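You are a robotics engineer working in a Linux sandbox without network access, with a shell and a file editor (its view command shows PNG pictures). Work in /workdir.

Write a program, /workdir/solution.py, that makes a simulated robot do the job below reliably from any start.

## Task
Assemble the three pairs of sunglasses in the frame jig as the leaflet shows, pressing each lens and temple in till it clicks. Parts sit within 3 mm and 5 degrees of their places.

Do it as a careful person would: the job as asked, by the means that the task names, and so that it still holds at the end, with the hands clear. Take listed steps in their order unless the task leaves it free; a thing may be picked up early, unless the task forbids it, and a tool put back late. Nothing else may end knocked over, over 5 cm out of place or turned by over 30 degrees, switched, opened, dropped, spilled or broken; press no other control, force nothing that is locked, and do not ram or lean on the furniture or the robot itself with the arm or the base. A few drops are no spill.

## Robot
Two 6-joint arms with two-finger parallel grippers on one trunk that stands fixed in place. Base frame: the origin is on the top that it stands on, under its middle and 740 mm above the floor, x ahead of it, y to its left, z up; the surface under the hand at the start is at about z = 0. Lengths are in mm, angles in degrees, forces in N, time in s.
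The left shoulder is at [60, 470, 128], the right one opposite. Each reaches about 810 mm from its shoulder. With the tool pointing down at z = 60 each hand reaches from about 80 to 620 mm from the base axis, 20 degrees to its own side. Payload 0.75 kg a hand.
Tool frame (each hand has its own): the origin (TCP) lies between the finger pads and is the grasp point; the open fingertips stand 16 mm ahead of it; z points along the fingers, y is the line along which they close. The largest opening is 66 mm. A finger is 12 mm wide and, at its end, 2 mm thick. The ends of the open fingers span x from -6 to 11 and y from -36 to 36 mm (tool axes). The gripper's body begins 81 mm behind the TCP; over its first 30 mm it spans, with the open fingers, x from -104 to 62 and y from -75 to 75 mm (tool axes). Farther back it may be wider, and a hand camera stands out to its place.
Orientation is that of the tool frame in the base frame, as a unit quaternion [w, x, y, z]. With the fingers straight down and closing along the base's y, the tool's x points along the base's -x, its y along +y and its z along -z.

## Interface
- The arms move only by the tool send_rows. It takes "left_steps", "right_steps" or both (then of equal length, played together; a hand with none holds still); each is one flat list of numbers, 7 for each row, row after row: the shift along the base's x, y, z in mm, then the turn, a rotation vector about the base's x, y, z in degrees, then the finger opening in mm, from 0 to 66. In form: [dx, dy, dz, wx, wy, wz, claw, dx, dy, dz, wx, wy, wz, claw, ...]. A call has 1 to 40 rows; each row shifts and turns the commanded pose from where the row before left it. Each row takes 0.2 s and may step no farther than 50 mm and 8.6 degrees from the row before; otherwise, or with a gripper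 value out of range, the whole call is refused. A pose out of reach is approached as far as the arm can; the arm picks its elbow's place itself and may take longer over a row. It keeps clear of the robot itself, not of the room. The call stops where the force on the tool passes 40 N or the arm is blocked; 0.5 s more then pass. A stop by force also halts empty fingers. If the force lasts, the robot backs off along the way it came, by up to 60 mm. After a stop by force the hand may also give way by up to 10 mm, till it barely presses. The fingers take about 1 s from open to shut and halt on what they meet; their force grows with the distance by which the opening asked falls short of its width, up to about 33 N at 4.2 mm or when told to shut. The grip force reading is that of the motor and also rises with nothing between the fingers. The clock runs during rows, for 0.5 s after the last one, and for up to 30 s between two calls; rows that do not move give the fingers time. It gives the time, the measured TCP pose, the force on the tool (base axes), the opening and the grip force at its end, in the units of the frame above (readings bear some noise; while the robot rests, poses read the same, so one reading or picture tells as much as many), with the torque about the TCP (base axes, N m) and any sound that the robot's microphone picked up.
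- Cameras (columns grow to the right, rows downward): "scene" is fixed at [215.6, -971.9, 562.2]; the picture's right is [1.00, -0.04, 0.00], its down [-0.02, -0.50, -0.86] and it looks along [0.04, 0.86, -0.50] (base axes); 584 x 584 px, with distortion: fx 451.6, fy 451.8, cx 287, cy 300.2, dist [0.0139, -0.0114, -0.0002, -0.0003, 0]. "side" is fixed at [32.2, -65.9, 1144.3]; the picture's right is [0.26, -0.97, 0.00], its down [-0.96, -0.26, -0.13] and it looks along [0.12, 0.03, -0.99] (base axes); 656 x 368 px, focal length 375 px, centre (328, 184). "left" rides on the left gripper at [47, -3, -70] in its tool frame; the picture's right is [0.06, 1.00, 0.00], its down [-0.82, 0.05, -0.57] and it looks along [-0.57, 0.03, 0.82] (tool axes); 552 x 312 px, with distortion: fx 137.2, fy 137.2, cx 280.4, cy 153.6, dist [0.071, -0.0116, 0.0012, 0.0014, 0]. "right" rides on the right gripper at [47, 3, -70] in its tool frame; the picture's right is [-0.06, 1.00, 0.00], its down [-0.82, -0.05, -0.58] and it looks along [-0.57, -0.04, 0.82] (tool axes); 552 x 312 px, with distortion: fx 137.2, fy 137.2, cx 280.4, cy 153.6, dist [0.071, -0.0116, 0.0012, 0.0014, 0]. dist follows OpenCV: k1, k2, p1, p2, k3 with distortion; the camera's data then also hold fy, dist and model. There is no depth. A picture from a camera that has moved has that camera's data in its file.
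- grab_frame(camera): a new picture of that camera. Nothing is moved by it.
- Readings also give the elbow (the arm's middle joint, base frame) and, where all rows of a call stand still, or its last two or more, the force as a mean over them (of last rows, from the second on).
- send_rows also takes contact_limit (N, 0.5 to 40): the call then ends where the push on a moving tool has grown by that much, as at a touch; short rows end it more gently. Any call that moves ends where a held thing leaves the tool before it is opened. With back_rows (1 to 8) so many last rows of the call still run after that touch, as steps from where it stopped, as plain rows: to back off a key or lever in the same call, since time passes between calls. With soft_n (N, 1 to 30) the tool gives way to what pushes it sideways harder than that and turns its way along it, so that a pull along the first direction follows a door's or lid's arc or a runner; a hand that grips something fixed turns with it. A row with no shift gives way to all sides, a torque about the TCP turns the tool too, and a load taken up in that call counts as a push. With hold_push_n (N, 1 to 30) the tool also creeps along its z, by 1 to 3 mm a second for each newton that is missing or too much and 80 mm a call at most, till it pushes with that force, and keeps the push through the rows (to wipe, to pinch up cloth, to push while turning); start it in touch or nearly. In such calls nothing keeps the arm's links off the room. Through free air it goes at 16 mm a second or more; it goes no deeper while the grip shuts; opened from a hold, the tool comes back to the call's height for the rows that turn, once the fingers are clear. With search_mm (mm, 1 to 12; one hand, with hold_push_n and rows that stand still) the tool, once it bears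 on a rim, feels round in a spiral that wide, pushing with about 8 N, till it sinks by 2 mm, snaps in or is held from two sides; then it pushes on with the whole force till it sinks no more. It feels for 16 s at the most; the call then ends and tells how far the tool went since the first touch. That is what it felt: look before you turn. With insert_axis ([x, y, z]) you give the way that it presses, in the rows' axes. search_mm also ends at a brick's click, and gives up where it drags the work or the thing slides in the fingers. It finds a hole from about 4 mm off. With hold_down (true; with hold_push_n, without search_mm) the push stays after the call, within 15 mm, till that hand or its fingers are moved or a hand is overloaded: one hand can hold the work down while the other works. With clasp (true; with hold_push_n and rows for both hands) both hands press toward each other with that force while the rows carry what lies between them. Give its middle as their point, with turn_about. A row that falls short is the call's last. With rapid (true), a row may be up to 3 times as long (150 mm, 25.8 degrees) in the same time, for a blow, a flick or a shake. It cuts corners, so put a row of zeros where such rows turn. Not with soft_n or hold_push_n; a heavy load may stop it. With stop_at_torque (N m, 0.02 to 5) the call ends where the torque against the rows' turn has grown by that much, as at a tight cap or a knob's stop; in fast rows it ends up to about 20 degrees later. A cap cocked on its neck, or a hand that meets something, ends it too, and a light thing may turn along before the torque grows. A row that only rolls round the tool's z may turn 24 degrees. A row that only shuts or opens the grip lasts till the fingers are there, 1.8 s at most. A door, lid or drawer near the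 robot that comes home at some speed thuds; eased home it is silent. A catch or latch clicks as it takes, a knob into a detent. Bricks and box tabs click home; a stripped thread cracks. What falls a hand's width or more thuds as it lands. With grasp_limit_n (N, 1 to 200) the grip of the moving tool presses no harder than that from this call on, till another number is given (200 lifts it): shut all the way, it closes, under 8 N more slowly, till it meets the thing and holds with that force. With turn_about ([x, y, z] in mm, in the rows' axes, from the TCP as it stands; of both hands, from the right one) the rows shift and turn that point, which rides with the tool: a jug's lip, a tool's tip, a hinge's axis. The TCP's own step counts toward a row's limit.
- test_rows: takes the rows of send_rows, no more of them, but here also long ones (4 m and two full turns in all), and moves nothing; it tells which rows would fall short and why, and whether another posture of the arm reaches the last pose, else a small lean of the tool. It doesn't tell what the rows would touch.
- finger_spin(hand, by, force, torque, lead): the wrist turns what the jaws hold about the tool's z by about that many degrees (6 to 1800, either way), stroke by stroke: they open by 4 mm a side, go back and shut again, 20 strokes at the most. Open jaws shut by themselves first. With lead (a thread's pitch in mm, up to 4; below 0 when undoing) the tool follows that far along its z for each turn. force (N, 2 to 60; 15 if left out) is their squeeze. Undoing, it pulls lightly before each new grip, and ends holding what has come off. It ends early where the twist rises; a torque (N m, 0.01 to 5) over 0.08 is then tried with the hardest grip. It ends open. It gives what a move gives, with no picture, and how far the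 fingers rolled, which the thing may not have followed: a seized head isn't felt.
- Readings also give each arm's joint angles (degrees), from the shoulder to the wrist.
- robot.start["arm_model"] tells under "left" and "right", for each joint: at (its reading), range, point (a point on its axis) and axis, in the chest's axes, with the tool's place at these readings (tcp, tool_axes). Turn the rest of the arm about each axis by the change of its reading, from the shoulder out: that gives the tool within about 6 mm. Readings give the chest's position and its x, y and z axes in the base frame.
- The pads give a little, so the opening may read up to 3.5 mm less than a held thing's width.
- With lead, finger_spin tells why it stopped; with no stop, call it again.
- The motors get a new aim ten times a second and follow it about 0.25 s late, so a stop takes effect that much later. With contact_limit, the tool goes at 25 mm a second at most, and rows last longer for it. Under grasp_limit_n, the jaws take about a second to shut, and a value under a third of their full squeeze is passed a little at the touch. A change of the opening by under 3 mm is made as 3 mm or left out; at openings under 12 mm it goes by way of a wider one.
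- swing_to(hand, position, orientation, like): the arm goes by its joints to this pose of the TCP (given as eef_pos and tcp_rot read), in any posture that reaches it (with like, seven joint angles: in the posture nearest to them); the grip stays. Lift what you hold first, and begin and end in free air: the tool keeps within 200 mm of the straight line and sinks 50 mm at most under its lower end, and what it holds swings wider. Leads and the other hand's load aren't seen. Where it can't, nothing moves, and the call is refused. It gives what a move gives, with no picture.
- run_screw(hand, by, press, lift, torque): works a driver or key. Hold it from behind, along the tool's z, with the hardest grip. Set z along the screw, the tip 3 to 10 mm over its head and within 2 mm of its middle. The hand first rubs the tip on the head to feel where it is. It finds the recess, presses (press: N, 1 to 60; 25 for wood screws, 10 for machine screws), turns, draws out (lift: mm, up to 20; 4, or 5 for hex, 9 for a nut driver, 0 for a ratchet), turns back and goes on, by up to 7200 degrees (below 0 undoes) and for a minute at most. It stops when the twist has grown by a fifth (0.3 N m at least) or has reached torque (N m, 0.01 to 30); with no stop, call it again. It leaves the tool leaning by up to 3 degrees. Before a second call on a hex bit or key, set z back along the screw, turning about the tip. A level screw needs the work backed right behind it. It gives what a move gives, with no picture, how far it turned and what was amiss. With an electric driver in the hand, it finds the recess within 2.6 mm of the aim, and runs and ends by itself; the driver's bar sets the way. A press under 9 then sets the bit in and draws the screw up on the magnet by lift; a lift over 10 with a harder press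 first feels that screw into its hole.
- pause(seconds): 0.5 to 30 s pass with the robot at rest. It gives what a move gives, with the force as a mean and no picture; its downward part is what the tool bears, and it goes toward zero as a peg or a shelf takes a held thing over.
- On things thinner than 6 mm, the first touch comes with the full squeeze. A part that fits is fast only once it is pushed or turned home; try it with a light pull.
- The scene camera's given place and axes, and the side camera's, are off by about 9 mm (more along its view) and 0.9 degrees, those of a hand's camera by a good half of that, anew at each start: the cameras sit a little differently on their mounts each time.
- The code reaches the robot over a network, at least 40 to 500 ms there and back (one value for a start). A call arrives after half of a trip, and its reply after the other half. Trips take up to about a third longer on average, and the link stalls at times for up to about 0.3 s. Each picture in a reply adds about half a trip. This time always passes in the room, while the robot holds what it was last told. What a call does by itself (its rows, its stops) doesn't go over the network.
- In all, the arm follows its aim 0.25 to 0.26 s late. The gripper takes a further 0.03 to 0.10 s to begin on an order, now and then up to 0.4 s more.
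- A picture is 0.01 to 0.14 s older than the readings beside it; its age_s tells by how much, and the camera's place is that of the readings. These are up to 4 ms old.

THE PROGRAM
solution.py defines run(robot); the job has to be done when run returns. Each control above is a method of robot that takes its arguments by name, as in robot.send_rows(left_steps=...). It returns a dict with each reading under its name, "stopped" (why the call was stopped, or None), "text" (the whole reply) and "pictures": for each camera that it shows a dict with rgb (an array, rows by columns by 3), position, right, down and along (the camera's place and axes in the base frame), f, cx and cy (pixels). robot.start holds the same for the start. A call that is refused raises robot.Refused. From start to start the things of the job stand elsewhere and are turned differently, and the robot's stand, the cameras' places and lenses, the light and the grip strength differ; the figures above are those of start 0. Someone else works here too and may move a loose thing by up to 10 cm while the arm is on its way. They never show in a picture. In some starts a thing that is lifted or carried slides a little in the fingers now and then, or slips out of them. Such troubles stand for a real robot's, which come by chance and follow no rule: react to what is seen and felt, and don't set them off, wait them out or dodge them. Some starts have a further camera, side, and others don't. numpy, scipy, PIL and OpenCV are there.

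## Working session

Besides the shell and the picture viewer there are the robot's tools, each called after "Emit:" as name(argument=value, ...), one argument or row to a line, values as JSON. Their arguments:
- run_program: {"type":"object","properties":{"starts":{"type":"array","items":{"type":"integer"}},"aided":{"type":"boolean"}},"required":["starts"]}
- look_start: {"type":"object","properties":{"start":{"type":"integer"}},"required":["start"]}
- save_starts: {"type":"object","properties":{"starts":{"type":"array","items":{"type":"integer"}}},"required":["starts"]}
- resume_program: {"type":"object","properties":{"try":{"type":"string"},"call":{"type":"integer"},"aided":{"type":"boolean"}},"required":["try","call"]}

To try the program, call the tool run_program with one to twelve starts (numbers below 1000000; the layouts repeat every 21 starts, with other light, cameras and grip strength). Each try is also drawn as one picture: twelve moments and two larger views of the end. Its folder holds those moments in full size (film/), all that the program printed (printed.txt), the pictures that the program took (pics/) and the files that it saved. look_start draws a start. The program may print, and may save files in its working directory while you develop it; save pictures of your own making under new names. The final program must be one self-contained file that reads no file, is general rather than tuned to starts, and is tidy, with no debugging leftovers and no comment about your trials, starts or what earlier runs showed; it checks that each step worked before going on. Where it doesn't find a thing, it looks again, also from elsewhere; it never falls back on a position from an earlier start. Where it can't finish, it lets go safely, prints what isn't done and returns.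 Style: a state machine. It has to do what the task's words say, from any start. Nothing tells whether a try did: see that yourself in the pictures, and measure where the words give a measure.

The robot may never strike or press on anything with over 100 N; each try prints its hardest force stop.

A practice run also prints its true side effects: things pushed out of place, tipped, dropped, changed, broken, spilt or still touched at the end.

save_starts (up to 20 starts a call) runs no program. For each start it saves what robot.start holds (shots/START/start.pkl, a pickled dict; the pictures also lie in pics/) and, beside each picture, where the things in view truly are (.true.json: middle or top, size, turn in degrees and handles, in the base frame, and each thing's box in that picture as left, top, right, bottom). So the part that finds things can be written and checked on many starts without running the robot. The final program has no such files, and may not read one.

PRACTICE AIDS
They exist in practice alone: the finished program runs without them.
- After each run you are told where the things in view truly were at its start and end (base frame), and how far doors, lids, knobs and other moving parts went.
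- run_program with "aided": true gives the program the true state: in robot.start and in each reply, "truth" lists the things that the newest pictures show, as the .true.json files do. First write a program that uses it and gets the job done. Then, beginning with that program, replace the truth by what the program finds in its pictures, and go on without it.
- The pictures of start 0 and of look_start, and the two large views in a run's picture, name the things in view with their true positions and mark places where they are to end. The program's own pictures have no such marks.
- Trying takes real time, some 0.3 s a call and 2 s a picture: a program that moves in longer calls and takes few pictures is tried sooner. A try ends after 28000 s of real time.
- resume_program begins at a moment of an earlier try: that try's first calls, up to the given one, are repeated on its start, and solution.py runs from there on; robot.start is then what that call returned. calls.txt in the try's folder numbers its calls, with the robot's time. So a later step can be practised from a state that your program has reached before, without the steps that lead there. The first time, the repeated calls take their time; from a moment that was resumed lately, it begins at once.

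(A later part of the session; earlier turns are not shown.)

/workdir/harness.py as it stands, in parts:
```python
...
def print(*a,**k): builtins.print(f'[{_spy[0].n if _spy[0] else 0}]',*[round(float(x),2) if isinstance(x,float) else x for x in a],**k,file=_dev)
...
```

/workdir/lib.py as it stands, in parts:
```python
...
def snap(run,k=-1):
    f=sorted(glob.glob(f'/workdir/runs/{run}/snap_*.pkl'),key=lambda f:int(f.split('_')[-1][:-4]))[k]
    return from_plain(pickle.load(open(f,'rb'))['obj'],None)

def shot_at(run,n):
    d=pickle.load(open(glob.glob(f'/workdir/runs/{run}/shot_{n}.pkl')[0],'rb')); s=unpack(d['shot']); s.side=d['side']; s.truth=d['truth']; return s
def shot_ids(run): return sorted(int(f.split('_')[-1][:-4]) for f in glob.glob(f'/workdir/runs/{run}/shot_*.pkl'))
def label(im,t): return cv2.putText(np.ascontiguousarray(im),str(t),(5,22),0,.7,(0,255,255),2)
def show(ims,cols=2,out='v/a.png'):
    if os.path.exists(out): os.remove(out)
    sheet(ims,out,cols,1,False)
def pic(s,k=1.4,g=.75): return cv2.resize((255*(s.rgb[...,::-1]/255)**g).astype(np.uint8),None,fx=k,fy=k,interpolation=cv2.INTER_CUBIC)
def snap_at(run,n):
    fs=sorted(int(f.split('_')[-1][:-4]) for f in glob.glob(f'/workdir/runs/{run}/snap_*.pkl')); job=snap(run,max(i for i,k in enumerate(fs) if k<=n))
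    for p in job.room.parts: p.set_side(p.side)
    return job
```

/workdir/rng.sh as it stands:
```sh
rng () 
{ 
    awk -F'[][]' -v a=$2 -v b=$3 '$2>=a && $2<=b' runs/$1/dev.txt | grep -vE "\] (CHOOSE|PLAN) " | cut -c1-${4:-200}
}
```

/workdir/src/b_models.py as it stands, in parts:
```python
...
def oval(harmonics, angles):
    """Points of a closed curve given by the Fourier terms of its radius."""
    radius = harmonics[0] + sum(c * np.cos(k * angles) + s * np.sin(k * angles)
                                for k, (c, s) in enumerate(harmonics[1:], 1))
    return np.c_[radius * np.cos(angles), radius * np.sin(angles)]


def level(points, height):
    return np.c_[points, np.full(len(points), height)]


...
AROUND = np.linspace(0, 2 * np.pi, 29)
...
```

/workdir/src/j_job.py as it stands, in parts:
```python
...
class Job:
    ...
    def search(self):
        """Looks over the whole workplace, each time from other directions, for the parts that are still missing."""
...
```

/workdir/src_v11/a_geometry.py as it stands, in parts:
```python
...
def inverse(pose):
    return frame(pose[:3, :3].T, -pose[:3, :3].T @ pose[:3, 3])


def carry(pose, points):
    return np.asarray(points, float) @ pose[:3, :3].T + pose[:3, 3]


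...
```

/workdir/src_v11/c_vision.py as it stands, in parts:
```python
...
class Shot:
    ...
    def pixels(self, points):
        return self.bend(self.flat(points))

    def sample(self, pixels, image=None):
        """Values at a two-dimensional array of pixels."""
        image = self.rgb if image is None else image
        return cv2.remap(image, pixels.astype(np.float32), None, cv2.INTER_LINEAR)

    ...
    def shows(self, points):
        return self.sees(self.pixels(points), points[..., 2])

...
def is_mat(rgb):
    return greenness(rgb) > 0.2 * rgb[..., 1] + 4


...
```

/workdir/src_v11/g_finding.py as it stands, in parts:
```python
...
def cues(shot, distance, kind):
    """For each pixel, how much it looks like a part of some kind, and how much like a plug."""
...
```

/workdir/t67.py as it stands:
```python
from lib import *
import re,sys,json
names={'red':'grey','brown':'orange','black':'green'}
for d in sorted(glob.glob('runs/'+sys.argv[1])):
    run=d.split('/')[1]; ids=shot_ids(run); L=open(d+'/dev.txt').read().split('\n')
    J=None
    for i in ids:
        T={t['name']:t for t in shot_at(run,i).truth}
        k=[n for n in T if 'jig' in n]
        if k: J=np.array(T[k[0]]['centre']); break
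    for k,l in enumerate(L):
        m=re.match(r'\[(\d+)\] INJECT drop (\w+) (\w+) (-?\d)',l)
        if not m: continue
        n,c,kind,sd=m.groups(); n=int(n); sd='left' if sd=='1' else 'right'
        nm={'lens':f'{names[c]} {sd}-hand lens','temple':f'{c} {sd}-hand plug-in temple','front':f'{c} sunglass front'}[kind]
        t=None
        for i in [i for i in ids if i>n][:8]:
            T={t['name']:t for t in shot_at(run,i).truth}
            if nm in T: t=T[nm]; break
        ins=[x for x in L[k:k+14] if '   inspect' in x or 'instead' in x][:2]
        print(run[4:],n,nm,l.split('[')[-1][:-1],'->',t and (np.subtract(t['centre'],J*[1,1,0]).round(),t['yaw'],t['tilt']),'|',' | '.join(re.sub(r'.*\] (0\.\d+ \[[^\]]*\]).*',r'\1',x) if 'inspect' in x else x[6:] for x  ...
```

```bash
cd /workdir && python - <<'E'
s=open('t67.py').read()
a=s.index("    J=None"); b=s.index("    for k,l in enumerate")
s=s[:a]+"    job=snap(run,0); J=inverse(job.room.arms[1].mount)[:3,3]\n"+s[b:]
open('t67.py','w').write(s)
E
python t67.py '045_*'
```

```text
start38 335 orange left-hand lens -10.9  -15.11  58.41 -> (array([-17., -22.,  20.]), -39.0, 16) | 0.19 [-20.15 -10.86  14.15] |    instead 0.38 [-18.45 -14.69  19.76]
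start38 412 green left-hand lens  -7.8  -32.88  52.89 -> (array([ -9., -49.,  20.]), -83.0, 0) | 0.3 [ -9.8  -42.19  16.82] | 0.33 [ -8.15 -40.02  11.5 ]
start38 814 red left-hand plug-in temple 93.42 66.8  65.39 -> (array([ 76., 158.,   4.]), 60.0, 93) | 0.02 [-16.1   99.47  18.96] |    instead 0.76 [ 68.23 152.97   3.57]
start40 336 green left-hand lens -69.78  25.99  48.7  -> (array([-75.,  25.,  20.]), -85.0, 0) | 0.29 [-70.48  26.39  19.96] | 0.28 [-70.48  26.42  20.59]
start40 454 orange right-hand lens  -67.99 -227.5    54.51 -> (array([ -46., -205.,   10.]), 7.0, 180) | 0.45 [ -45.61 -203.43   14.04] | 0.29 [ -38.15 -206.46   17.94]
start40 1106 red right-hand plug-in temple  95.7  -64.1  163.89 -> (array([100.,  60.,  11.]), -124.0, 79) | 0.02 [ 78.48 -73.58  18.1 ] |     instead 0.51 [90.67 76.38 20.45]
start41 225 black sunglass front -162.43   48.4    41.94 -> (array([-171.,   47.,   14.]), 159.0, 6) | 0.83 [-163.72   44.86   11.23]
start41 397 grey right-hand lens  74.9  -67.95  54.55 -> (array([ 59., -81.,  17.]), -77.0, 12) | 0.6 [ 67.57 -81.31  17.98]
start41 481 green right-hand lens -50.06 -61.02  49.69 -> (array([-67., -93.,  15.]), -30.0, 17) | 0.17 [-58.68 -88.44  20.65] |    instead 0.51 [-59.01 -93.23  15.17]
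start48 274 grey left-hand lens  57.69 -56.82  61.69 -> (array([ 47., -53.,  18.]), -53.0, 166) | 0.22 [ 58.24 -60.13  13.26] |    instead 0.5 [ 55.73 -61.05  17.43]
start48 491 green left-hand lens -21.37 -19.75  49.15 -> (array([-30., -12.,  20.]), -84.0, 0) | 0.32 [-18.6  -20.02  19.26] | 0.38 [-19.84 -20.5   20.05]
start48 1315 brown left-hand plug-in temple  22.73  46.76 102.89 -> (array([ 87., 114.,   9.]), -56.0, 91) | 0.07 [42.79 52.13 33.93] |     instead 0.63 [ 84.63 109.6   11.55]
start52 422 grey right-hand lens   33.91 -129.84   63.77 -> (array([  32., -125.,    8.]), -96.0, 16) | 0.48 [  33.45 -128.86    7.91]
start52 556 orange right-hand lens -122.82 -233.43   55.48 -> (array([-101., -210.,   10.]), -94.0, 0) | 0.8 [ -99.56 -213.87    9.19] | 0.77 [ -99.61 -214.2     9.9 ]
start52 857 black left-hand plug-in temple -77.16  54.99 274.48 -> (array([-31.,  50.,  17.]), -33.0, 89) | 0.39 [-59.47  29.28  21.33] |    instead 0.53 [-40.51  53.18  19.  ]
start54 340 orange left-hand lens  -66.87 -148.11   56.07 -> (array([ -71., -121.,    7.]), -23.0, 15) | 0.26 [ -66.63 -117.99    9.9 ] |    instead 0.62 [ -65.59 -121.      6.44]
start58 328 orange left-hand lens  -45.55 -107.75   58.59 -> (array([ -60., -115.,    8.]), -32.0, 22) | 0.24 [ -60.39 -110.6    12.09] |    instead 0.52 [ -59.68 -111.06    8.4 ]
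start58 396 green left-hand lens   58.73 -120.55   51.08 -> (array([  57., -118.,   12.]), -86.0, 6) | 0.4 [  59.56 -114.83   11.52]
start58 870 black right-hand plug-in temple -160.73 -122.85   34.98 -> (array([-200., -188.,    3.]), 114.0, 88) | 0.91 [-205.78 -174.01    3.48]
start60 260 grey left-hand lens   -2.36 -161.16   55.09 -> (array([  33., -146.,   10.]), -54.0, 180) | 0.23 [  33.53 -149.67    7.04] |    instead 0.59 [  30.67 -145.52    7.75]
start60 482 orange left-hand lens -2.21 33.06 48.42 -> (array([ 2., 34., 17.]), -91.0, 0) | 0.36 [-5.51 37.54 16.79] | 0.36 [-5.06 37.83 16.39]
start60 717 red left-hand plug-in temple 26.65 48.44 51.81 -> (array([109.,  92.,   3.]), -93.0, 88) | 0.04 [45.84 54.98 27.04] |    instead 0.71 [   3.74 -100.89   25.67]
```

```bash
cd /workdir && . ./rng.sh; rng 045_start38 810 821 150; echo; rng 045_start38 945 975 150;  echo; rng 045_start40 992 1020 150; echo; rng 045_start48 1225 1252 150
```

```text
[810]    sunk [ 0.17 -0.07 -0.41]
[810]    down [-0.17  0.07  0.41] 4.56
[811]    shut 6.7
[813]    in hand 813 0.99 0.9 92 6.7 [-1.1  -0.19 -1.8   0.15  2.11 -0.21]
[813] PLUG_IN t 1297.1 cpu 92.74
[814] INJECT drop red temple 1 [93.42 66.8  65.39]
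[816] SETBACK injected drop ['  File "solution.py", line 1144, in go', '    arm.travel(self.route(arm, arm.reach(goal) if goal.ndim == 2 else goal, sk
[816] RECOVER t 1308.2 cpu 93.0
[818] SET_DOWN t 1310.7 cpu 93.01
[818]    place [-260.62  -60.      3.44] 30.0
[819]    >> t=1314.4 stopped in row 5 (right hand): the held thing left the tool; the commanded pose is now the measured one
[819] SETBACK the right arm was stopped on its way ['    self.drive(np.repeat(aims, 2, axis=0), 45.0 if self.load is None else 32.0)', '    ~~~~~~~~~~
[819] RECOVER t 1314.4 cpu 94.68
[821] INSPECT t 1316.9 cpu 94.83

[947] DONE the brown pair's left temple
[947]    for the black pair's left temple : set aside black temple 1 [ 220.54 -273.5     6.44] right cost 1.6 open 19.58 [ -2.89 -17.54 104.49] [ 0.07
[947] PICK t 1530.2 cpu 107.85
[951]    hover 951 0.99 116 [-0.35 -0.49 -0.27  0.25  0.03 -0.01]
[952]    descend [-1.01  1.06 -0.91] [0.17 0.17 0.13] 1.37
[959]    sunk [-0.07  0.77  0.48]
[959]    down [ 0.07 -0.77 -0.48] 2.63
[960]    shut 4.1
[962]    in hand 962 1.0 0.99 82 4.1 [-0.58 -3.53  2.69  0.68 -1.56 -1.65]
[962] SET_DOWN t 1554.3 cpu 108.62
[962]    place [-139.38 -285.      3.01] 150.0
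[963]    >> t=1561.8 stopped in row 24 (right hand): the held thing left the tool; the commanded pose is now the measured one
[963] SETBACK the right arm was stopped on its way ['    self.drive(np.repeat(aims, 2, axis=0), 45.0 if self.load is None else 32.0)', '    ~~~~~~~~~~
[963] RECOVER t 1561.8 cpu 109.99
[965] INSPECT t 1564.3 cpu 110.12
[975]    inspect black temple 1 [968, 970, 973, 975] 0.05 [-143.56 -209.37   12.  ] moved 21.99
[975]    instead 0.81 [-111.76 -211.63    9.9 ]
[975] INSPECT t 1586.0 cpu 115.59

[994]    front 994 0.96 69 [ 0.6   0.94 -0.58  0.09 -0.16 -0.2 ]
[995]    front 995 0.98 123 [ 1.69  0.8  -0.29 -0.09 -0.03  0.02]
[995]    plug 0.99 145 [-0.72  2.22 -5.44 -1.83  1.18  0.58] [-149.38   24.07   48.67]
[995]    leftness 0.44
[995]    over [ 1.8  -1.17 -2.42  2.24 -1.41 -0.95]
[998]    in hand 998 0.81 0.84 77 6.2 [ 1.97  0.11  0.17 -0.12 -1.29  0.  ]
[999]    descend [0.95 0.16 0.32] [-0.25  0.03 -0.36] 1.92
[1003]    front 1003 0.98 65 [ 0.58  0.72 -0.42  0.13 -0.07 -0.07]
[1004]    front 1004 0.98 122 [ 1.7   0.66 -0.52 -0.08 -0.06  0.05]
[1004]    plug 0.98 145 [-0.05 -0.28 -0.39 -0.31  0.04  0.7 ] [-149.77   27.81   46.2 ]
[1004]    leftness 0.71
[1004]    over [ 0.06  0.3  -6.33  0.54 -0.36 -1.08]
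[1008]    >> t=1646.3 stopped in row 2 (right hand): the held thing left the tool; the commanded pose is now the measured one
[1008] SETBACK the right arm was stopped on its way ['    self.inch(point, np.maximum(miss, [-np.inf, -np.inf, min(-1.2, miss[2] / 3)]), free=miss[2] 
[1008] RECOVER t 1646.3 cpu 91.37
[1010] INSPECT t 1648.9 cpu 91.49

[1225]    F 27 [ 0.73 -2.14 -8.75  0.72  0.14 -3.01] [4.4, 6.5, 27.3] 6.4 False
[1226]    F 30 [  0.61  -3.69 -11.37   0.47   0.13  -3.01] [-0.4, 4.0, 27.1] 6.4 False
[1228]    F 3 [  0.76  -3.79 -11.47   0.58   0.11  -2.92] [-3.1, -2.8, 8.2] 6.4 False
[1229]    F 6 [  1.03  -3.71 -11.57   0.53   0.24  -3.09] [-1.9, -1.1, 10.6] 6.4 False
[1230]    F 9 [  0.89  -3.92 -11.57   0.41   0.35  -3.2 ] [-1.7, -0.5, 13.9] 6.4 False
[1231]    F 12 [  1.4   -3.67 -11.7    0.54   0.1   -3.42] [1.3, 1.6, 16.3] 6.4 False
[1232]    F 15 [  1.4   -3.69 -11.8    0.51  -0.02  -3.42] [2.6, 3.0, 18.5] 6.4 False
[1233]    F 18 [  1.22  -3.81 -11.9    0.48   0.25  -3.64] [0.6, 2.4, 22.2] 6.4 False
[1234]    F 21 [  1.55  -3.8  -12.64   0.37   0.2   -3.99] [1.4, 2.8, 24.9] 6.4 False
[1235]    F 24 [  1.81  -3.94 -13.32   0.2   -0.2   -4.  ] [2.1, 5.9, 27.3] 6.4 False
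[1236]    F 27 [  1.63  -4.75 -15.23  -0.13  -0.27  -4.11] [4.3, 8.9, 28.0] 6.4 False
[1237]    F 30 [  1.38  -6.83 -18.44  -0.45  -0.31  -4.3 ] [5.5, 11.8, 27.8] 6.7 False
[1239]    F 3 [  1.29  -7.34 -18.43  -0.23  -0.33  -4.21] [-0.1, 1.5, 6.7] 6.7 False
[1240]    F 6 [  1.17  -7.35 -18.44  -0.35  -0.09  -4.38] [-0.6, 1.7, 10.0] 6.7 False
[1241]    F 9 [  1.51  -7.2  -18.51  -0.32  -0.4   -4.35] [2.7, 1.9, 14.1] 6.7 False
[1242]    F 12 [  2.    -6.7  -18.64  -0.45  -0.48  -4.85] [2.4, 2.3, 16.7] 6.7 False
[1243]    F 15 [  2.03  -6.73 -18.71  -0.39  -0.65  -4.87] [3.3, 4.0, 20.0] 6.7 False
[1244]    F 18 [  1.62  -7.03 -18.83  -0.51  -0.29  -5.09] [2.6, 5.2, 22.7] 6.7 False
[1245]    F 21 [  1.78  -7.02 -18.98  -0.41  -0.53  -5.16] [5.6, 8.6, 25.2] 6.7 False
[1246]    F 24 [  1.58  -7.42 -20.17  -0.72  -0.41  -5.44] [2.0, 7.5, 25.3] 6.7 False
[1247]    F 27 [  2.07  -7.93 -21.33  -0.86  -1.    -5.33] [5.8, 13.1, 26.8] 6.7 False
[1248]    >> t=2113.2 stopped in row 1 (right hand): the force on the tool passed its limit at 42 N (the readings are from after the stop); the comman
[1249]    >> t=2114.1 heard: thud
[1251] SETBACK a temple has slipped from the fingers ['    self.check_load(arm)', '    ~~~~~~~~~~~~~~~^^^^^']
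[1251] RECOVER t 2118.3 cpu 218.71
```

```bash
cd /workdir && . ./rng.sh; rng 045_start48 1190 1226 150; python - <<'E'
from lib import *
run='045_start48'; ids=[i for i in shot_ids(run) if 1200<=i<=1252]; print(ids)
ims=[]
for i in ids[-3:]:
    s=shot_at(run,i); print(i,[(t['name'][:18],t['centre'],t['yaw'],t['tilt']) for t in s.truth if 'brown' in t['name'] or 'green l' in t['name']])
    ims.append(label(pic(s,2)[50:560,250:850],i))
show(ims,3)
E
```

```text
[1190]    down [0.56 0.39 0.29] 0.11
[1191]    shut 6.4
[1193]    in hand 1193 0.67 0.71 101 6.2 [-0.13 -0.71  0.58  0.4  -6.01 -0.95]
[1193] PLUG_IN t 2043.5 cpu 217.82
[1195]    in hand 1195 0.61 0.6 105 6.4 [ 1.23  0.04 -1.59  0.03 -5.02 -0.25]
[1197]    descend [-1.84  0.64  0.6 ] [ 0.22 -0.01 -0.02] 2.22
[1199]    descend [0.01 0.53 0.64] [-0.04  0.1  -0.07] 1.53
[1203]    front 1203 0.96 55 [-0.87  0.78 -0.58  0.2  -0.14  0.01]
[1204]    front 1204 0.73 177 [-0.74  0.94 -0.25 -0.2   0.5  -0.41]
[1204]    plug 0.66 170 [-0.01  0.57 -0.55  1.85  0.07 -1.79] [-138.94   20.26   43.79]
[1204]    leftness 0.03
[1204]    over [-1.1   0.23 -7.08 -1.23 -0.58  1.88]
[1213]    mouth [0.21 0.21 0.38]
[1214]    in [-0.06 -0.37 -0.66]
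[1215]    in [-0.02 -0.19 -0.65]
[1216]    in [ 0.21  0.26 -0.51]
[1217]    F 3 [ 0.16 -1.02 -5.6   1.3   0.41 -1.65] [0.3, 0.4, 5.7] 6.4 False
[1218]    F 6 [ 0.38 -0.52 -5.73  1.49  0.48 -1.96] [2.5, 2.3, 9.0] 6.4 False
[1219]    F 9 [ 0.44 -0.43 -5.8   1.68  0.34 -1.94] [4.6, 5.2, 12.6] 6.4 False
[1220]    F 12 [ 0.01 -0.61 -5.9   1.59  0.58 -2.15] [0.3, 2.5, 14.8] 6.4 False
[1221]    F 15 [ 0.54 -0.5  -5.97  1.46  0.29 -2.33] [4.1, 4.1, 17.5] 6.4 False
[1222]    F 18 [ 0.32 -0.46 -5.66  1.37  0.54 -2.62] [-1.8, 0.3, 20.9] 6.4 False
[1223]    F 21 [ 0.84 -0.06 -5.79  1.45  0.17 -2.79] [5.7, 6.8, 24.9] 6.4 False
[1224]    F 24 [ 0.52 -1.6  -7.56  0.89  0.2  -2.78] [2.5, 6.0, 25.8] 6.4 False
[1225]    F 27 [ 0.73 -2.14 -8.75  0.72  0.14 -3.01] [4.4, 6.5, 27.3] 6.4 False
[1226]    F 30 [  0.61  -3.69 -11.37   0.47   0.13  -3.01] [-0.4, 4.0, 27.1] 6.4 False
[1203, 1204]
1203 [('brown sunglass fro', [355.0, 21.0, 18.0], -90.0, 0), ('green left-hand le', [349.0, 13.0, 20.0], -94.0, 0), ('brown left-hand pl', [282.0, -417.0, 5.0], 9.0, 91), ('brown right-hand p', [383.0, 78.0, 104.0], 86.0, 2)]
1204 [('brown sunglass fro', [355.0, 21.0, 18.0], -90.0, 0), ('green left-hand le', [349.0, 13.0, 20.0], -94.0, 0), ('brown left-hand pl', [282.0, -417.0, 5.0], 9.0, 91), ('brown right-hand p', [383.0, 78.0, 104.0], 86.0, 2)]
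```

View /workdir/v/a.png

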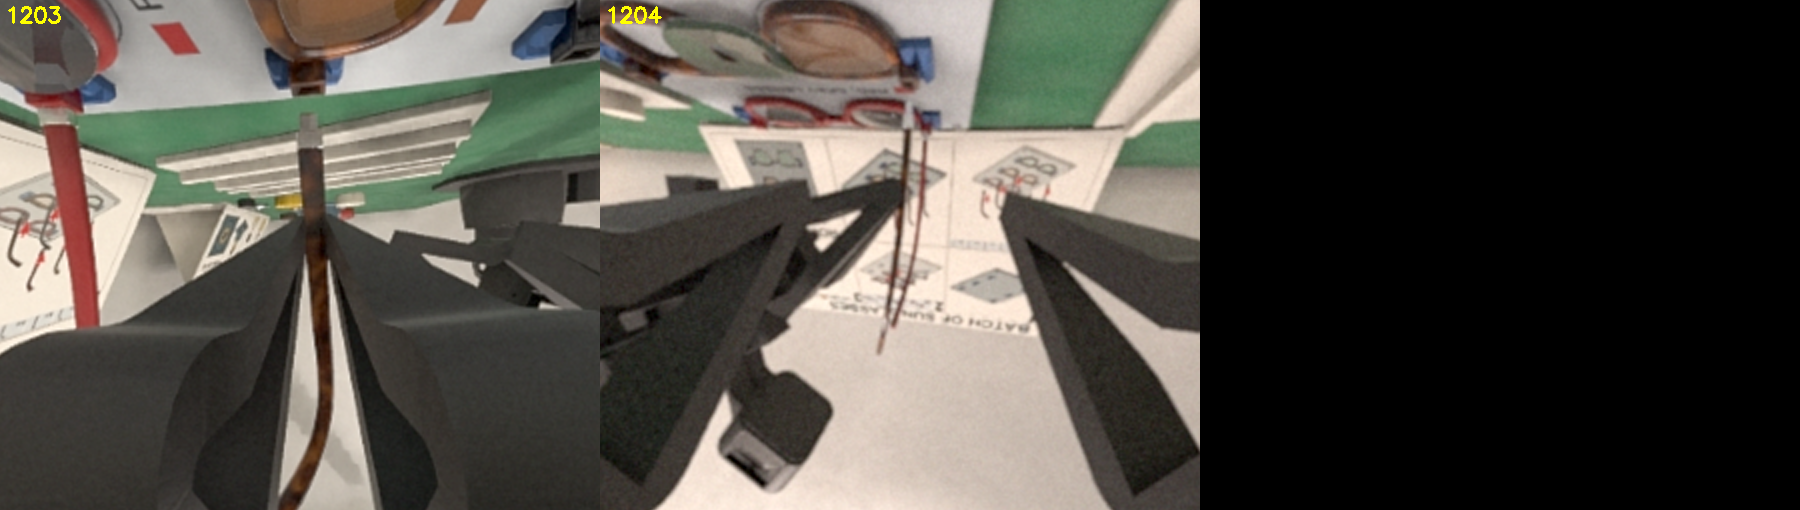

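```bash
cd /workdir && grep -nE "inspect .* temple|known|for the .* temple|spotted temple|instead|hover|SEARCH|DONE .*temple|HAND_OVER|place" runs/045_start48/dev.txt | awk -F'[][]' '($2<260 || ($2>790 && $2<1195))' | grep -vE "front|lens" | cut -d: -f2- | cut -c1-150 | awk '/known/ && !t {next} {t=($0~/temple|instead/); print}' | tail -62
```

```text
[36] SEARCH t 48.2 cpu 4.38
[66]    spotted temple [(1.01, 171.0, -284.0, 3.0), (0.88, -173.0, -210.0, 5.0), (0.87, 89.0, -446.0, 2.0), (0.82, -145.0, -358.0, 4.0), (0.63, 150.0,
[74]    known 0.54 0.0 1
[122]    inspect None temple -1 [116, 118, 120, 122] 0.83 [ 171.04 -284.17    2.26] moved 1.42
[122]    known 1.76 0.09 -1
[130]    inspect None temple -1 [124, 126, 128, 130] 0.72 [-174.34 -209.58    3.59] moved 2.58
[130]    known 0.58 0.21 -1
[138]    inspect None temple -1 [132, 134, 136, 138] 0.91 [  88.53 -445.26    2.12] moved 1.15
[138]    known 0.54 -0.13 -1
[146]    inspect None temple -1 [140, 142, 144, 146] 0.72 [-144.57 -357.85    4.43] moved 0.91
[146]    known 1.99 -0.06 -1
[154]    inspect None temple -1 [148, 150, 152, 154] 0.54 [ 149.19 -274.42    7.96] moved 9.15
[154]    known 0.94 0.01 1
[162]    inspect None temple -1 [156, 158, 160, 162] 0.48 [-103.72 -410.55    2.25] moved 3.59
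[162]    instead 0.75 [ -85.15 -439.02    2.92]
[170]    inspect None temple -1 [164, 166, 168, 170] 0.84 [ -85.79 -438.33    3.83] moved 2.08
[170]    known 0.97 0.06 -1
[174]    hover 174 0.93 247 [-0.3   0.51 -0.6  -0.49 -0.57 -0.35]
[205]    hover 205 0.9 281 [ 0.16 -0.12 -0.37 -0.05 -0.47  0.01]
[233]    hover 233 0.86 244 [-0.47 -0.05  0.04 -0.06 -0.28  0.18]
[798] SEARCH t 1394.0 cpu 127.3
[838]    instead 0.31 [82.98 49.06 13.39]
[842]    instead 0.33 [-74.15  28.84  16.47]
[842]    known 0.58 -1.0 1
[842] SEARCH t 1472.6 cpu 143.85
[872] SEARCH t 1508.2 cpu 153.02
[906]    instead 0.34 [-83.48  51.22  13.91]
[910]    known 0.55 -1.0 1
[910] SEARCH t 1588.5 cpu 165.75
[946]    instead 0.32 [ 83.75 -22.59  17.5 ]
[950]    instead 0.3 [ 6.19 39.77 13.34]
[954] SEARCH t 1651.4 cpu 177.65
[990] SEARCH t 1708.0 cpu 186.16
[1020] SEARCH t 1744.0 cpu 191.48
[1054]    instead 0.32 [ 78.17 -28.15  13.34]
[1058]    instead 0.35 [-66.41 -30.98  23.45]
[1062] SEARCH t 1818.6 cpu 202.75
[1102]    for the brown pair's right temple : turn over brown temple -1 [ 149.19 -274.42    7.96] right cost 1.36 open 22.36 [-0.   13.65 40.57] [ 0. 
[1104]    hover 1104 0.67 108 [ 1.86  1.78 -0.67  0.69 -1.56 -0.07]
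[1109] HAND_OVER t 1893.0 cpu 213.18
[1120]    place [-260.62 -110.      8.6 ] 30.0
[1137]    inspect brown temple -1 [1131, 1133, 1135, 1137] 0.57 [-199.09  -70.23    0.  ] moved 15.35
[1137]    known 0.99 0.06 -1
[1137]    for the red pair's left temple : assemble red temple 1 [ 171.04 -284.17    2.26] right cost 0.0 open 22.16 [ -0.   -13.7   46.57] [ 0.    0.
[1139]    hover 1139 0.95 127 [-6.63  4.    0.48  0.72  0.27  2.38]
[1184] DONE the red pair's left temple
[1184]    for the brown pair's left temple : assemble brown temple 1 [-199.09  -70.23    0.  ] right cost 0.0 open 22.16 [ -0.   -13.7   46.57] [ 0.  
[1188]    hover 1188 0.72 106 [-0.02 -0.48 -0.07  0.13 -0.08  0.26]
```

```bash
cd /workdir && cat > t68.py <<'E'
import re,sys,glob,collections,numpy as np
H=collections.defaultdict(list)
for d in sorted(sum([glob.glob('runs/'+a) for a in sys.argv[1:]],[])):
    kind=None; last=None
    for l in open(d+'/dev.txt'):
        m=re.search(r'inspect \w+ (\w+) -?\d \[[^\]]*\] (-?[\d.]+)',l)
        if m: last=m.group(1),float(m.group(2))
        m=re.search(r'instead ([\d.]+)',l)
        if m: last=last[0],float(m.group(1))
        if '   known' in l: H['known '+last[0]].append(last[1])
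        m=re.search(r"for the .* : (?:assemble|set aside|turn over) \w+ (\w+)",l)
        if m: kind=m.group(1)
        m=re.search(r'hover \d+ ([\d.]+)',l)
        if m: H['hover '+kind].append(float(m.group(1)))
        m=re.search(r'in hand \d+ ([\d.]+) ([\d.]+)',l)
        if m: H['hand '+kind].append(max(map(float,m.groups())))
print(' '*14,np.arange(0,1.01,.1).round(1))
for k in sorted(H): print(f'{k:14}',np.histogram(H[k],np.r_[np.arange(0,1.01,.1),2])[0])
E
python t68.py '03[789]_*'; python t68.py '045_*'
```

```text
               [0.  0.1 0.2 0.3 0.4 0.5 0.6 0.7 0.8 0.9 1. ]
hand front     [ 0  0  0  0  0  0  0  0 31 83  0]
hand lens      [  1   0   1   1   0   1   0   7  22 118  59]
hand temple    [  1   0   0   0   0   0   0   5  79 273  98]
hover front    [ 0  0  0  0  0  0  0  2 25 32  0]
hover lens     [ 2  1  1  1  0  2  1  1 15 61 25]
hover temple   [  0   0   0   0   0   0   1   2  11 141   9]
known front    [ 0  0  0  0  0  2 17 57 37  0  0]
known lens     [ 0  0  0  2 10 19 13 32 39  0  0]
known temple   [ 0  0  0  0  0  3  7 27 41 69 24]
               [0.  0.1 0.2 0.3 0.4 0.5 0.6 0.7 0.8 0.9 1. ]
hand front     [ 0  0  0  0  1  0  1  0  6 47  0]
hand lens      [ 0  0  0  0  0  0  1  2 13 58 28]
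hand temple    [ 0  0  0  0  0  2  5 10 46 98 23]
hover front    [ 0  0  0  0  0  0  0  0  8 20  0]
hover lens     [11  0  1  2  0  2  4  2  9 34 14]
hover temple   [ 0  0  2  0  0  1  1  2 14 59  0]
known front    [ 0  0  0  0  0  0  5 29 18  0  0]
known lens     [ 0  0  0 21 21 17 19 21 12  0  0]
known temple   [ 0  0  0  0  2  7  7 14 15 25 18]
```

```bash
cd /workdir && cat > t69.py <<'E'
from lib import *
import re,sys
names={'red':'grey','brown':'orange','black':'green'}
def cases(pat='045_*',want='lens'):
    out=[]
    for d in sorted(glob.glob('runs/'+pat)):
        run=d.split('/')[1]; L=open(d+'/dev.txt').read().split('\n')
        for k,l in enumerate(L):
            m=re.match(r'\[(\d+)\] INJECT drop (\w+) (\w+) (-?\d)',l)
            if not m or m.group(3)!=want: continue
            n,c,kind,sd=m.groups(); n=int(n); hand='left' if sd=='1' else 'right'
            nm={'lens':f'{names[c]} {hand}-hand lens','temple':f'{c} {hand}-hand plug-in temple','front':f'{c} sunglass front'}[kind]
            ins=[x for x in L[k:k+14] if '   inspect' in x][0]; ids=eval(re.search(r'\[[\d, ]+\]',ins[6:]).group(0))
            S=[shot_at(run,i) for i in ids]; job=snap_at(run,ids[0]); t=[t for s in S for t in s.truth if t['name']==nm]
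            part=[p for p in job.room.loose if not p.known and p.kind==kind and p.colour==c][0]
            out.append(dict(run=run,n=n,shots=S,job=job,part=part,t=t[0] if t else None,nm=nm))
    return out
if __name__=='__main__':
    ims=[]
    for c in cases():
        arm=c['job'].room.arms[1]; P=carry(arm.mount,c['t']['centre']); s=c['shots'][0]; u=s.pixels(P[None])[0]
        im=cv2.getRectSubPix(pic(s,2.5),(300,260),tuple(map(float,u*2.5))); ims.append(label(im,f"{c['run'][9:]} {c['n']}"))
    show(ims,6)
E
python t69.py
```

```text
(no output)
```

View /workdir/v/a.png

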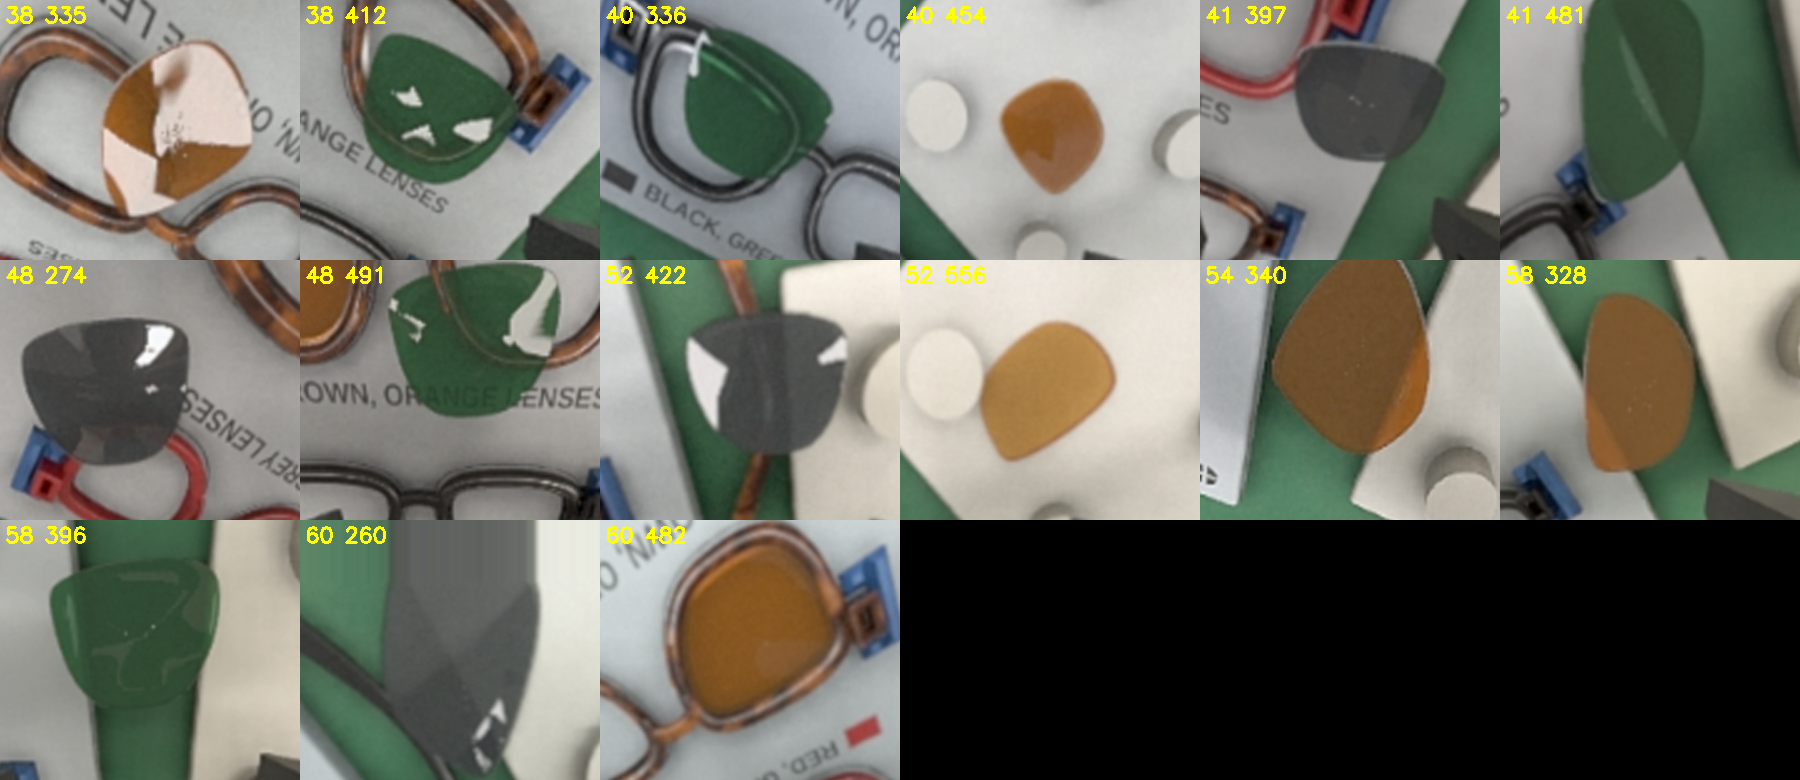

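```bash
cd /workdir && sed -n '1,215p' src/c_vision.py
```

```text
# ---------------------------------------------------------------- pictures

def whole(image):
    """Mask of all of a picture but its border."""
    return np.pad(np.ones((image.shape[0] - 4, image.shape[1] - 4), np.uint8), 2)


class Shot:
    """A picture with its lens and the camera's pose.

    free marks the pixels that may be used; surface holds the height of the fixture that a pixel shows.
    """

    def __init__(self, picture):
        self.rgb = np.asarray(picture["rgb"], np.float32)
        self.focal = np.array([picture["f"], picture.get("fy", picture["f"])])
        self.centre = np.array([picture["cx"], picture["cy"]])
        self.distortion = np.array(picture.get("dist", np.zeros(5)), float)
        u, _, v = np.linalg.svd(np.array([picture[k] for k in ("right", "down", "along")]).T)
        self.pose = frame(u @ v, picture["position"])
        self.free, self.surface = whole(self.rgb), None

    def flat(self, points):
        """Points on the ideal picture plane at distance 1."""
        local = (points - self.pose[:3, 3]) @ self.pose[:3, :3]
        return local[..., :2] / np.maximum(local[..., 2:], 1.0)

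    def bend(self, flat):
        k1, k2, p1, p2, k3 = self.distortion
        x, y = np.clip(flat[..., 0], -30, 30), np.clip(flat[..., 1], -30, 30)
        r2 = np.minimum(x * x + y * y, 5.0)
        gain = 1 + r2 * (k1 + r2 * (k2 + r2 * k3))
        bent = np.stack([x * gain + 2 * p1 * x * y + p2 * (r2 + 2 * x * x),
                         y * gain + 2 * p2 * x * y + p1 * (r2 + 2 * y * y)], -1)
        return bent * self.focal + self.centre

    def pixels(self, points):
        return self.bend(self.flat(points))

    def sample(self, pixels, image=None):
        """Values at a two-dimensional array of pixels."""
        image = self.rgb if image is None else image
        return cv2.remap(image, pixels.astype(np.float32), None, cv2.INTER_LINEAR)

    def sees(self, pixels, heights):
        """Whether things at some heights can be seen at pixels."""
        column = np.clip(np.rint(pixels[..., 0]), 0, self.free.shape[1] - 1).astype(int)
        row = np.clip(np.rint(pixels[..., 1]), 0, self.free.shape[0] - 1).astype(int)
        return (self.free[row, column] > 0) & (self.surface is None or self.surface[row, column] < heights + 6)

    def shows(self, points):
        return self.sees(self.pixels(points), points[..., 2])

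    def cover(self, pieces, pose, margin=0):
        """Mask of the pixels that convex pieces cover."""
        mask = np.zeros_like(self.free)
        steps = np.linspace(0, 1, 4, endpoint=False)[:, None]
        for piece in pieces:
            flat = np.clip(self.flat(carry(pose, piece)), -30, 30).astype(np.float32)
            hull = cv2.convexHull(flat)[:, 0]
            rim = hull[:, None] + steps * (np.roll(hull, -1, 0) - hull)[:, None]
            cv2.fillPoly(mask, [np.rint(self.bend(rim.reshape(-1, 2))).astype(np.int32)], 1)
        return cv2.dilate(mask, np.ones((2 * margin + 1,) * 2, np.uint8))


def greenness(rgb):
    return rgb[..., 1] - 0.65 * rgb[..., 0] - 0.35 * rgb[..., 2]


def is_mat(rgb):
    return greenness(rgb) > 0.2 * rgb[..., 1] + 4


# ---------------------------------------------------------------- fitting models to pictures

def outline_edges(shot, pieces, corners, spacing):
    """Places on the outline of a union of convex pieces: two corners each and the first one's share."""
    flat = (np.clip(shot.flat(corners), -4, 4) * shot.focal).astype(np.float32)
    low = flat.min(0) - 3
    canvas = np.zeros(np.ceil(2 * (flat.max(0) + 3 - low))[::-1].astype(int), np.uint8)
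    starts, ends, first = [], [], 0
    for piece in pieces:
        hull = first + cv2.convexHull(flat[first:first + len(piece)], returnPoints=False)[:, 0]
        cv2.fillConvexPoly(canvas, np.rint(32 * (flat[hull] - low)).astype(np.int32), 1, shift=4)
        starts.append(hull)
        ends.append(np.roll(hull, -1))
        first += len(piece)
    starts, ends = np.concatenate(starts), np.concatenate(ends)
    marks = np.cumsum(norm(flat[ends] - flat[starts])) / spacing
    places = np.arange(0.5, marks[-1])
    edge = np.searchsorted(marks, places)
    share = ((marks[edge] - places) / np.diff(marks, prepend=0)[edge])[:, None]
    a, b = starts[edge], ends[edge]
    along = unit(flat[b] - flat[a])
    beside = share * flat[a] + (1 - share) * flat[b] + 1.3 * along[:, ::-1] * [1, -1]
    column, row = np.rint(2 * (beside - low)).astype(int).T
    keep = (canvas[row, column] == 0) & (np.abs(flat[np.c_[a, b]]).max((1, 2)) < 3.9 * shot.focal[0])
    return a[keep], b[keep], share[keep]


def silhouette(shot, pieces, pose, spacing=3.0):
    """Points on the outline of a union of convex pieces, with tangents that run clockwise."""
    corners = carry(pose, np.concatenate(pieces))
    a, b, share = outline_edges(shot, pieces, corners, spacing)
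    return share * corners[a] + (1 - share) * corners[b], unit(corners[b] - corners[a])


def search_lines(shot, points, tangents, kind, reach):
    """Candidate edges on short lines across an outline: their offsets (pixels) and strengths.

    Kinds: a "dark" or a faintly "tinted" thing on any ground, a "pale" thing on the mat, a thin printed "line".
    """
    pixels = shot.pixels(points)
    slopes = np.stack([shot.pixels(points + 0.1 * axis) - pixels for axis in np.eye(3)], -1) * 10
    along = unit(np.einsum("nij,nj->ni", slopes, tangents))
    across = along[:, ::-1] * [1, -1]
    keep = shot.sees(pixels + 2 * across, points[:, 2]) & shot.sees(pixels - 2 * across, points[:, 2])
    points, pixels, slopes, along, across = (a[keep] for a in (points, pixels, slopes, along, across))
    if len(points) == 0:
        return None
    offsets = np.arange(-reach - 3, reach + 3.1, 0.5)
    lines = pixels[:, None] + offsets[:, None] * across[:, None]
    colours = sum(shot.sample(lines + side * along[:, None]) for side in (-1, 0, 1)) / 3
    colours = cv2.GaussianBlur(colours, (7, 1), 1.0)
    light = colours[..., 1]
    if kind == "line":
        flanks = np.minimum(light[:, :-8], light[:, 8:])
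        signal = (light[:, :-8] + light[:, 8:] - 2 * light[:, 4:-4]) / (flanks + 20) / 0.06
        signal = signal * (flanks > light[:, 4:-4]) * ~is_mat(colours[:, 4:-4])
    else:
        green, on_mat = greenness(colours), is_mat(colours[:, 8:])
        signal = (green[:, 5:-3] - green[:, 3:-5]) / (0.12 * np.maximum(green[:, 8:], 0) + 1.5) * on_mat
        if kind == "tinted":
            signal = np.maximum(signal, (green[:, 7:-1] - green[:, 1:-7]) / (0.13 * np.maximum(green[:, 8:], 0) + 1.5) * on_mat)
        if kind != "pale":
            signal += (light[:, 5:-3] - light[:, 3:-5]) / (0.1 * light[:, 8:] + 3) * ~on_mat
    before, middle, after = signal[:, :-2], signal[:, 1:-1], signal[:, 2:]
    peak = (middle > before) & (middle >= after) & (middle > 0.4) & shot.sees(lines[:, 5:-5], points[:, 2:])
    fine = 0.25 * (after - before) / np.maximum(2 * middle - before - after, 1e-6)
    strength = np.where(peak, middle**2 / (middle**2 + 1), 0)
    return points, np.einsum("ni,nij->nj", across, slopes), offsets[5:-5] + peak * fine, strength


class Model:
    """A rigid thing: convex pieces with an outline of some kind, and printed lines."""

    def __init__(self, pieces, kind="dark", lines=None, spacing=3.0):
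        self.pieces, self.kind, self.lines, self.spacing = pieces, kind, lines, spacing

    def observe(self, shot, pose, reach):
        """Groups of search lines, each with whether its outline may look swollen by blur."""
        outline = silhouette(shot, self.pieces, pose, self.spacing)
        groups = [(search_lines(shot, *outline, self.kind, reach), 1.0)]
        if self.lines is not None:
            points, tangents = carry(pose, self.lines[0]), self.lines[1] @ pose[:3, :3].T
            groups.append((search_lines(shot, points, tangents, "line", reach), 0.0))
        return [(*group, swells) for group, swells in groups if group is not None]


class Fit:
    def __init__(self, pose, score=0.0, count=0, certainty=np.zeros((6, 6))):
        self.pose, self.score, self.count, self.certainty = pose, score, count, certainty


def fit(observe, pose, prior, widths=(4, 2, 1, 0.7), centre=None):
    """Pose at which a model's outline lies on the pictures' edges, drawn towards a prior.

    observe(pose, reach) gives the groups of search lines; widths (pixels) go from coarse to fine.
    The score is the share of the outline that found an edge.
    """
    centre = pose if centre is None else centre
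    result = Fit(pose)
    for width in widths:
        groups = observe(pose, np.ceil(2.2 * width + 0.4))
        if sum(len(group[0]) for group in groups) < 8:
            return Fit(pose)
        points, slopes, offsets, strength = (np.concatenate([g[k] for g in groups]) for k in range(4))
        swelling = np.concatenate([np.tile(g[4] * row, (len(g[0]), 1))
                                   for g, row in zip(groups, np.eye(len(groups)))])
        jacobian = np.c_[slopes, np.radians(np.cross(points - pose[:3, 3], slopes)), swelling]
        pull = np.eye(jacobian.shape[1]) * 30
        pull[:6, :6] = prior
        goal = np.r_[difference(centre, pose), np.zeros(len(groups))]
        step = np.zeros(len(goal))
        for _ in range(5):
            near = strength * np.exp(-0.5 * ((offsets - (jacobian @ step)[:, None]) / width) ** 2)
            total = near.sum(1)
            target = (near * offsets).sum(1) / (total + 1e-9)
            found = total / (total + 0.15)
            weighted = jacobian.T * (found / width**2)
            normal = weighted @ jacobian
            step = np.linalg.solve(normal + pull, weighted @ target + pull @ goal)
        pose = nudged(pose, step)
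        result = Fit(pose, float(np.minimum(found / 0.8, 1).mean()), len(points), normal[:6, :6])
    return result


# ---------------------------------------------------------------- searching in views from above

class Chart:
    """A level grid of cells on which pictures are laid out as if seen from straight above."""

    def __init__(self, xs, ys, cell):
        self.cell = cell
        self.grid = np.stack(np.meshgrid(np.arange(*xs, cell), np.arange(*ys, cell), indexing="ij"), -1)

    def points(self, height):
        return np.dstack([self.grid, np.full(self.grid.shape[:2], height)])

    def view(self, shot, height, image=None):
        """The picture's values at the cells, and which cells it shows."""
        pixels = shot.pixels(self.points(height))
        return shot.sample(pixels, image), shot.sees(pixels, height)

    def sweep(self, layers, stamps, yaws):
```

```bash
cd /workdir && cat > t70.py <<'E'
from t69 import *
import pickle
C=cases(); rows=[]; ims=[]
for c in C:
    arm=c['job'].room.arms[1]; P=carry(arm.mount,c['t']['centre'])
    for s in c['shots']:
        mat=np.median(np.r_[s.rgb[is_mat(s.rgb)],[(50,90,60)]],axis=0)
        pts=P+level(np.r_[oval((8,),AROUND),oval((13,),AROUND)],0); ok=s.shows(pts)
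        if ok.sum()<10: continue
        col=s.sample(s.pixels(pts)[None])[0][ok]; col=col[col.min(1)<=np.percentile(col.min(1),60)]
        r,g,b=np.log((np.median(col,0)+4)/(mat+4)); rows.append((c['nm'][:6],c['run'][9:],round(r-g,2),round(b-g,2),round(g,2)))
    s=c['shots'][0]; u=s.pixels(P[None])[0]; cue=cues(s,125,'lens')[...,0]
    ims.append(label(np.dstack([cv2.getRectSubPix(cv2.resize(np.uint8(255*cue),None,fx=1.5,fy=1.5),(220,190),tuple(map(float,u*1.5)))]*3),f"{c['run'][9:]} {c['n']}"))
for k in ('grey','orang','green'): print(k,' '.join(f'{r[1]}({r[2]:.2f},{r[3]:.2f},{r[4]:.2f})' for r in rows if r[0].startswith(k)))
show(ims,5)
E
python t70.py
```

```text
grey 41(0.52,0.35,-0.73) 41(0.53,0.33,-0.38) 48(0.53,0.38,-0.79) 48(0.57,0.33,-0.44) 52(0.44,0.32,-0.90) 52(0.32,0.20,-0.23) 60(0.49,0.31,-0.53) 60(0.42,0.31,-0.66)
orang 38(1.06,0.02,-0.54) 38(1.01,0.01,-0.44) 40(1.15,-0.52,-0.35) 40(1.09,-0.48,-0.54) 52(0.91,-0.39,-0.07) 52(0.88,-0.17,-0.01) 54(1.01,-0.36,-0.76) 54(1.05,-0.18,-0.74) 58(0.94,-0.32,-0.54) 58(0.80,0.06,-0.43) 60(1.14,-0.76,-0.51) 60(0.83,0.03,-0.41)
green 38(0.01,-0.08,-0.63) 38(0.30,0.11,-0.45) 40(-0.03,-0.08,-0.66) 40(0.31,0.12,-0.43) 41(0.11,-0.04,-0.52) 41(0.04,-0.05,-0.63) 48(-0.04,-0.08,-0.59) 48(0.35,0.13,-0.50) 58(-0.05,-0.08,-0.59) 58(0.26,0.09,-0.30)
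```

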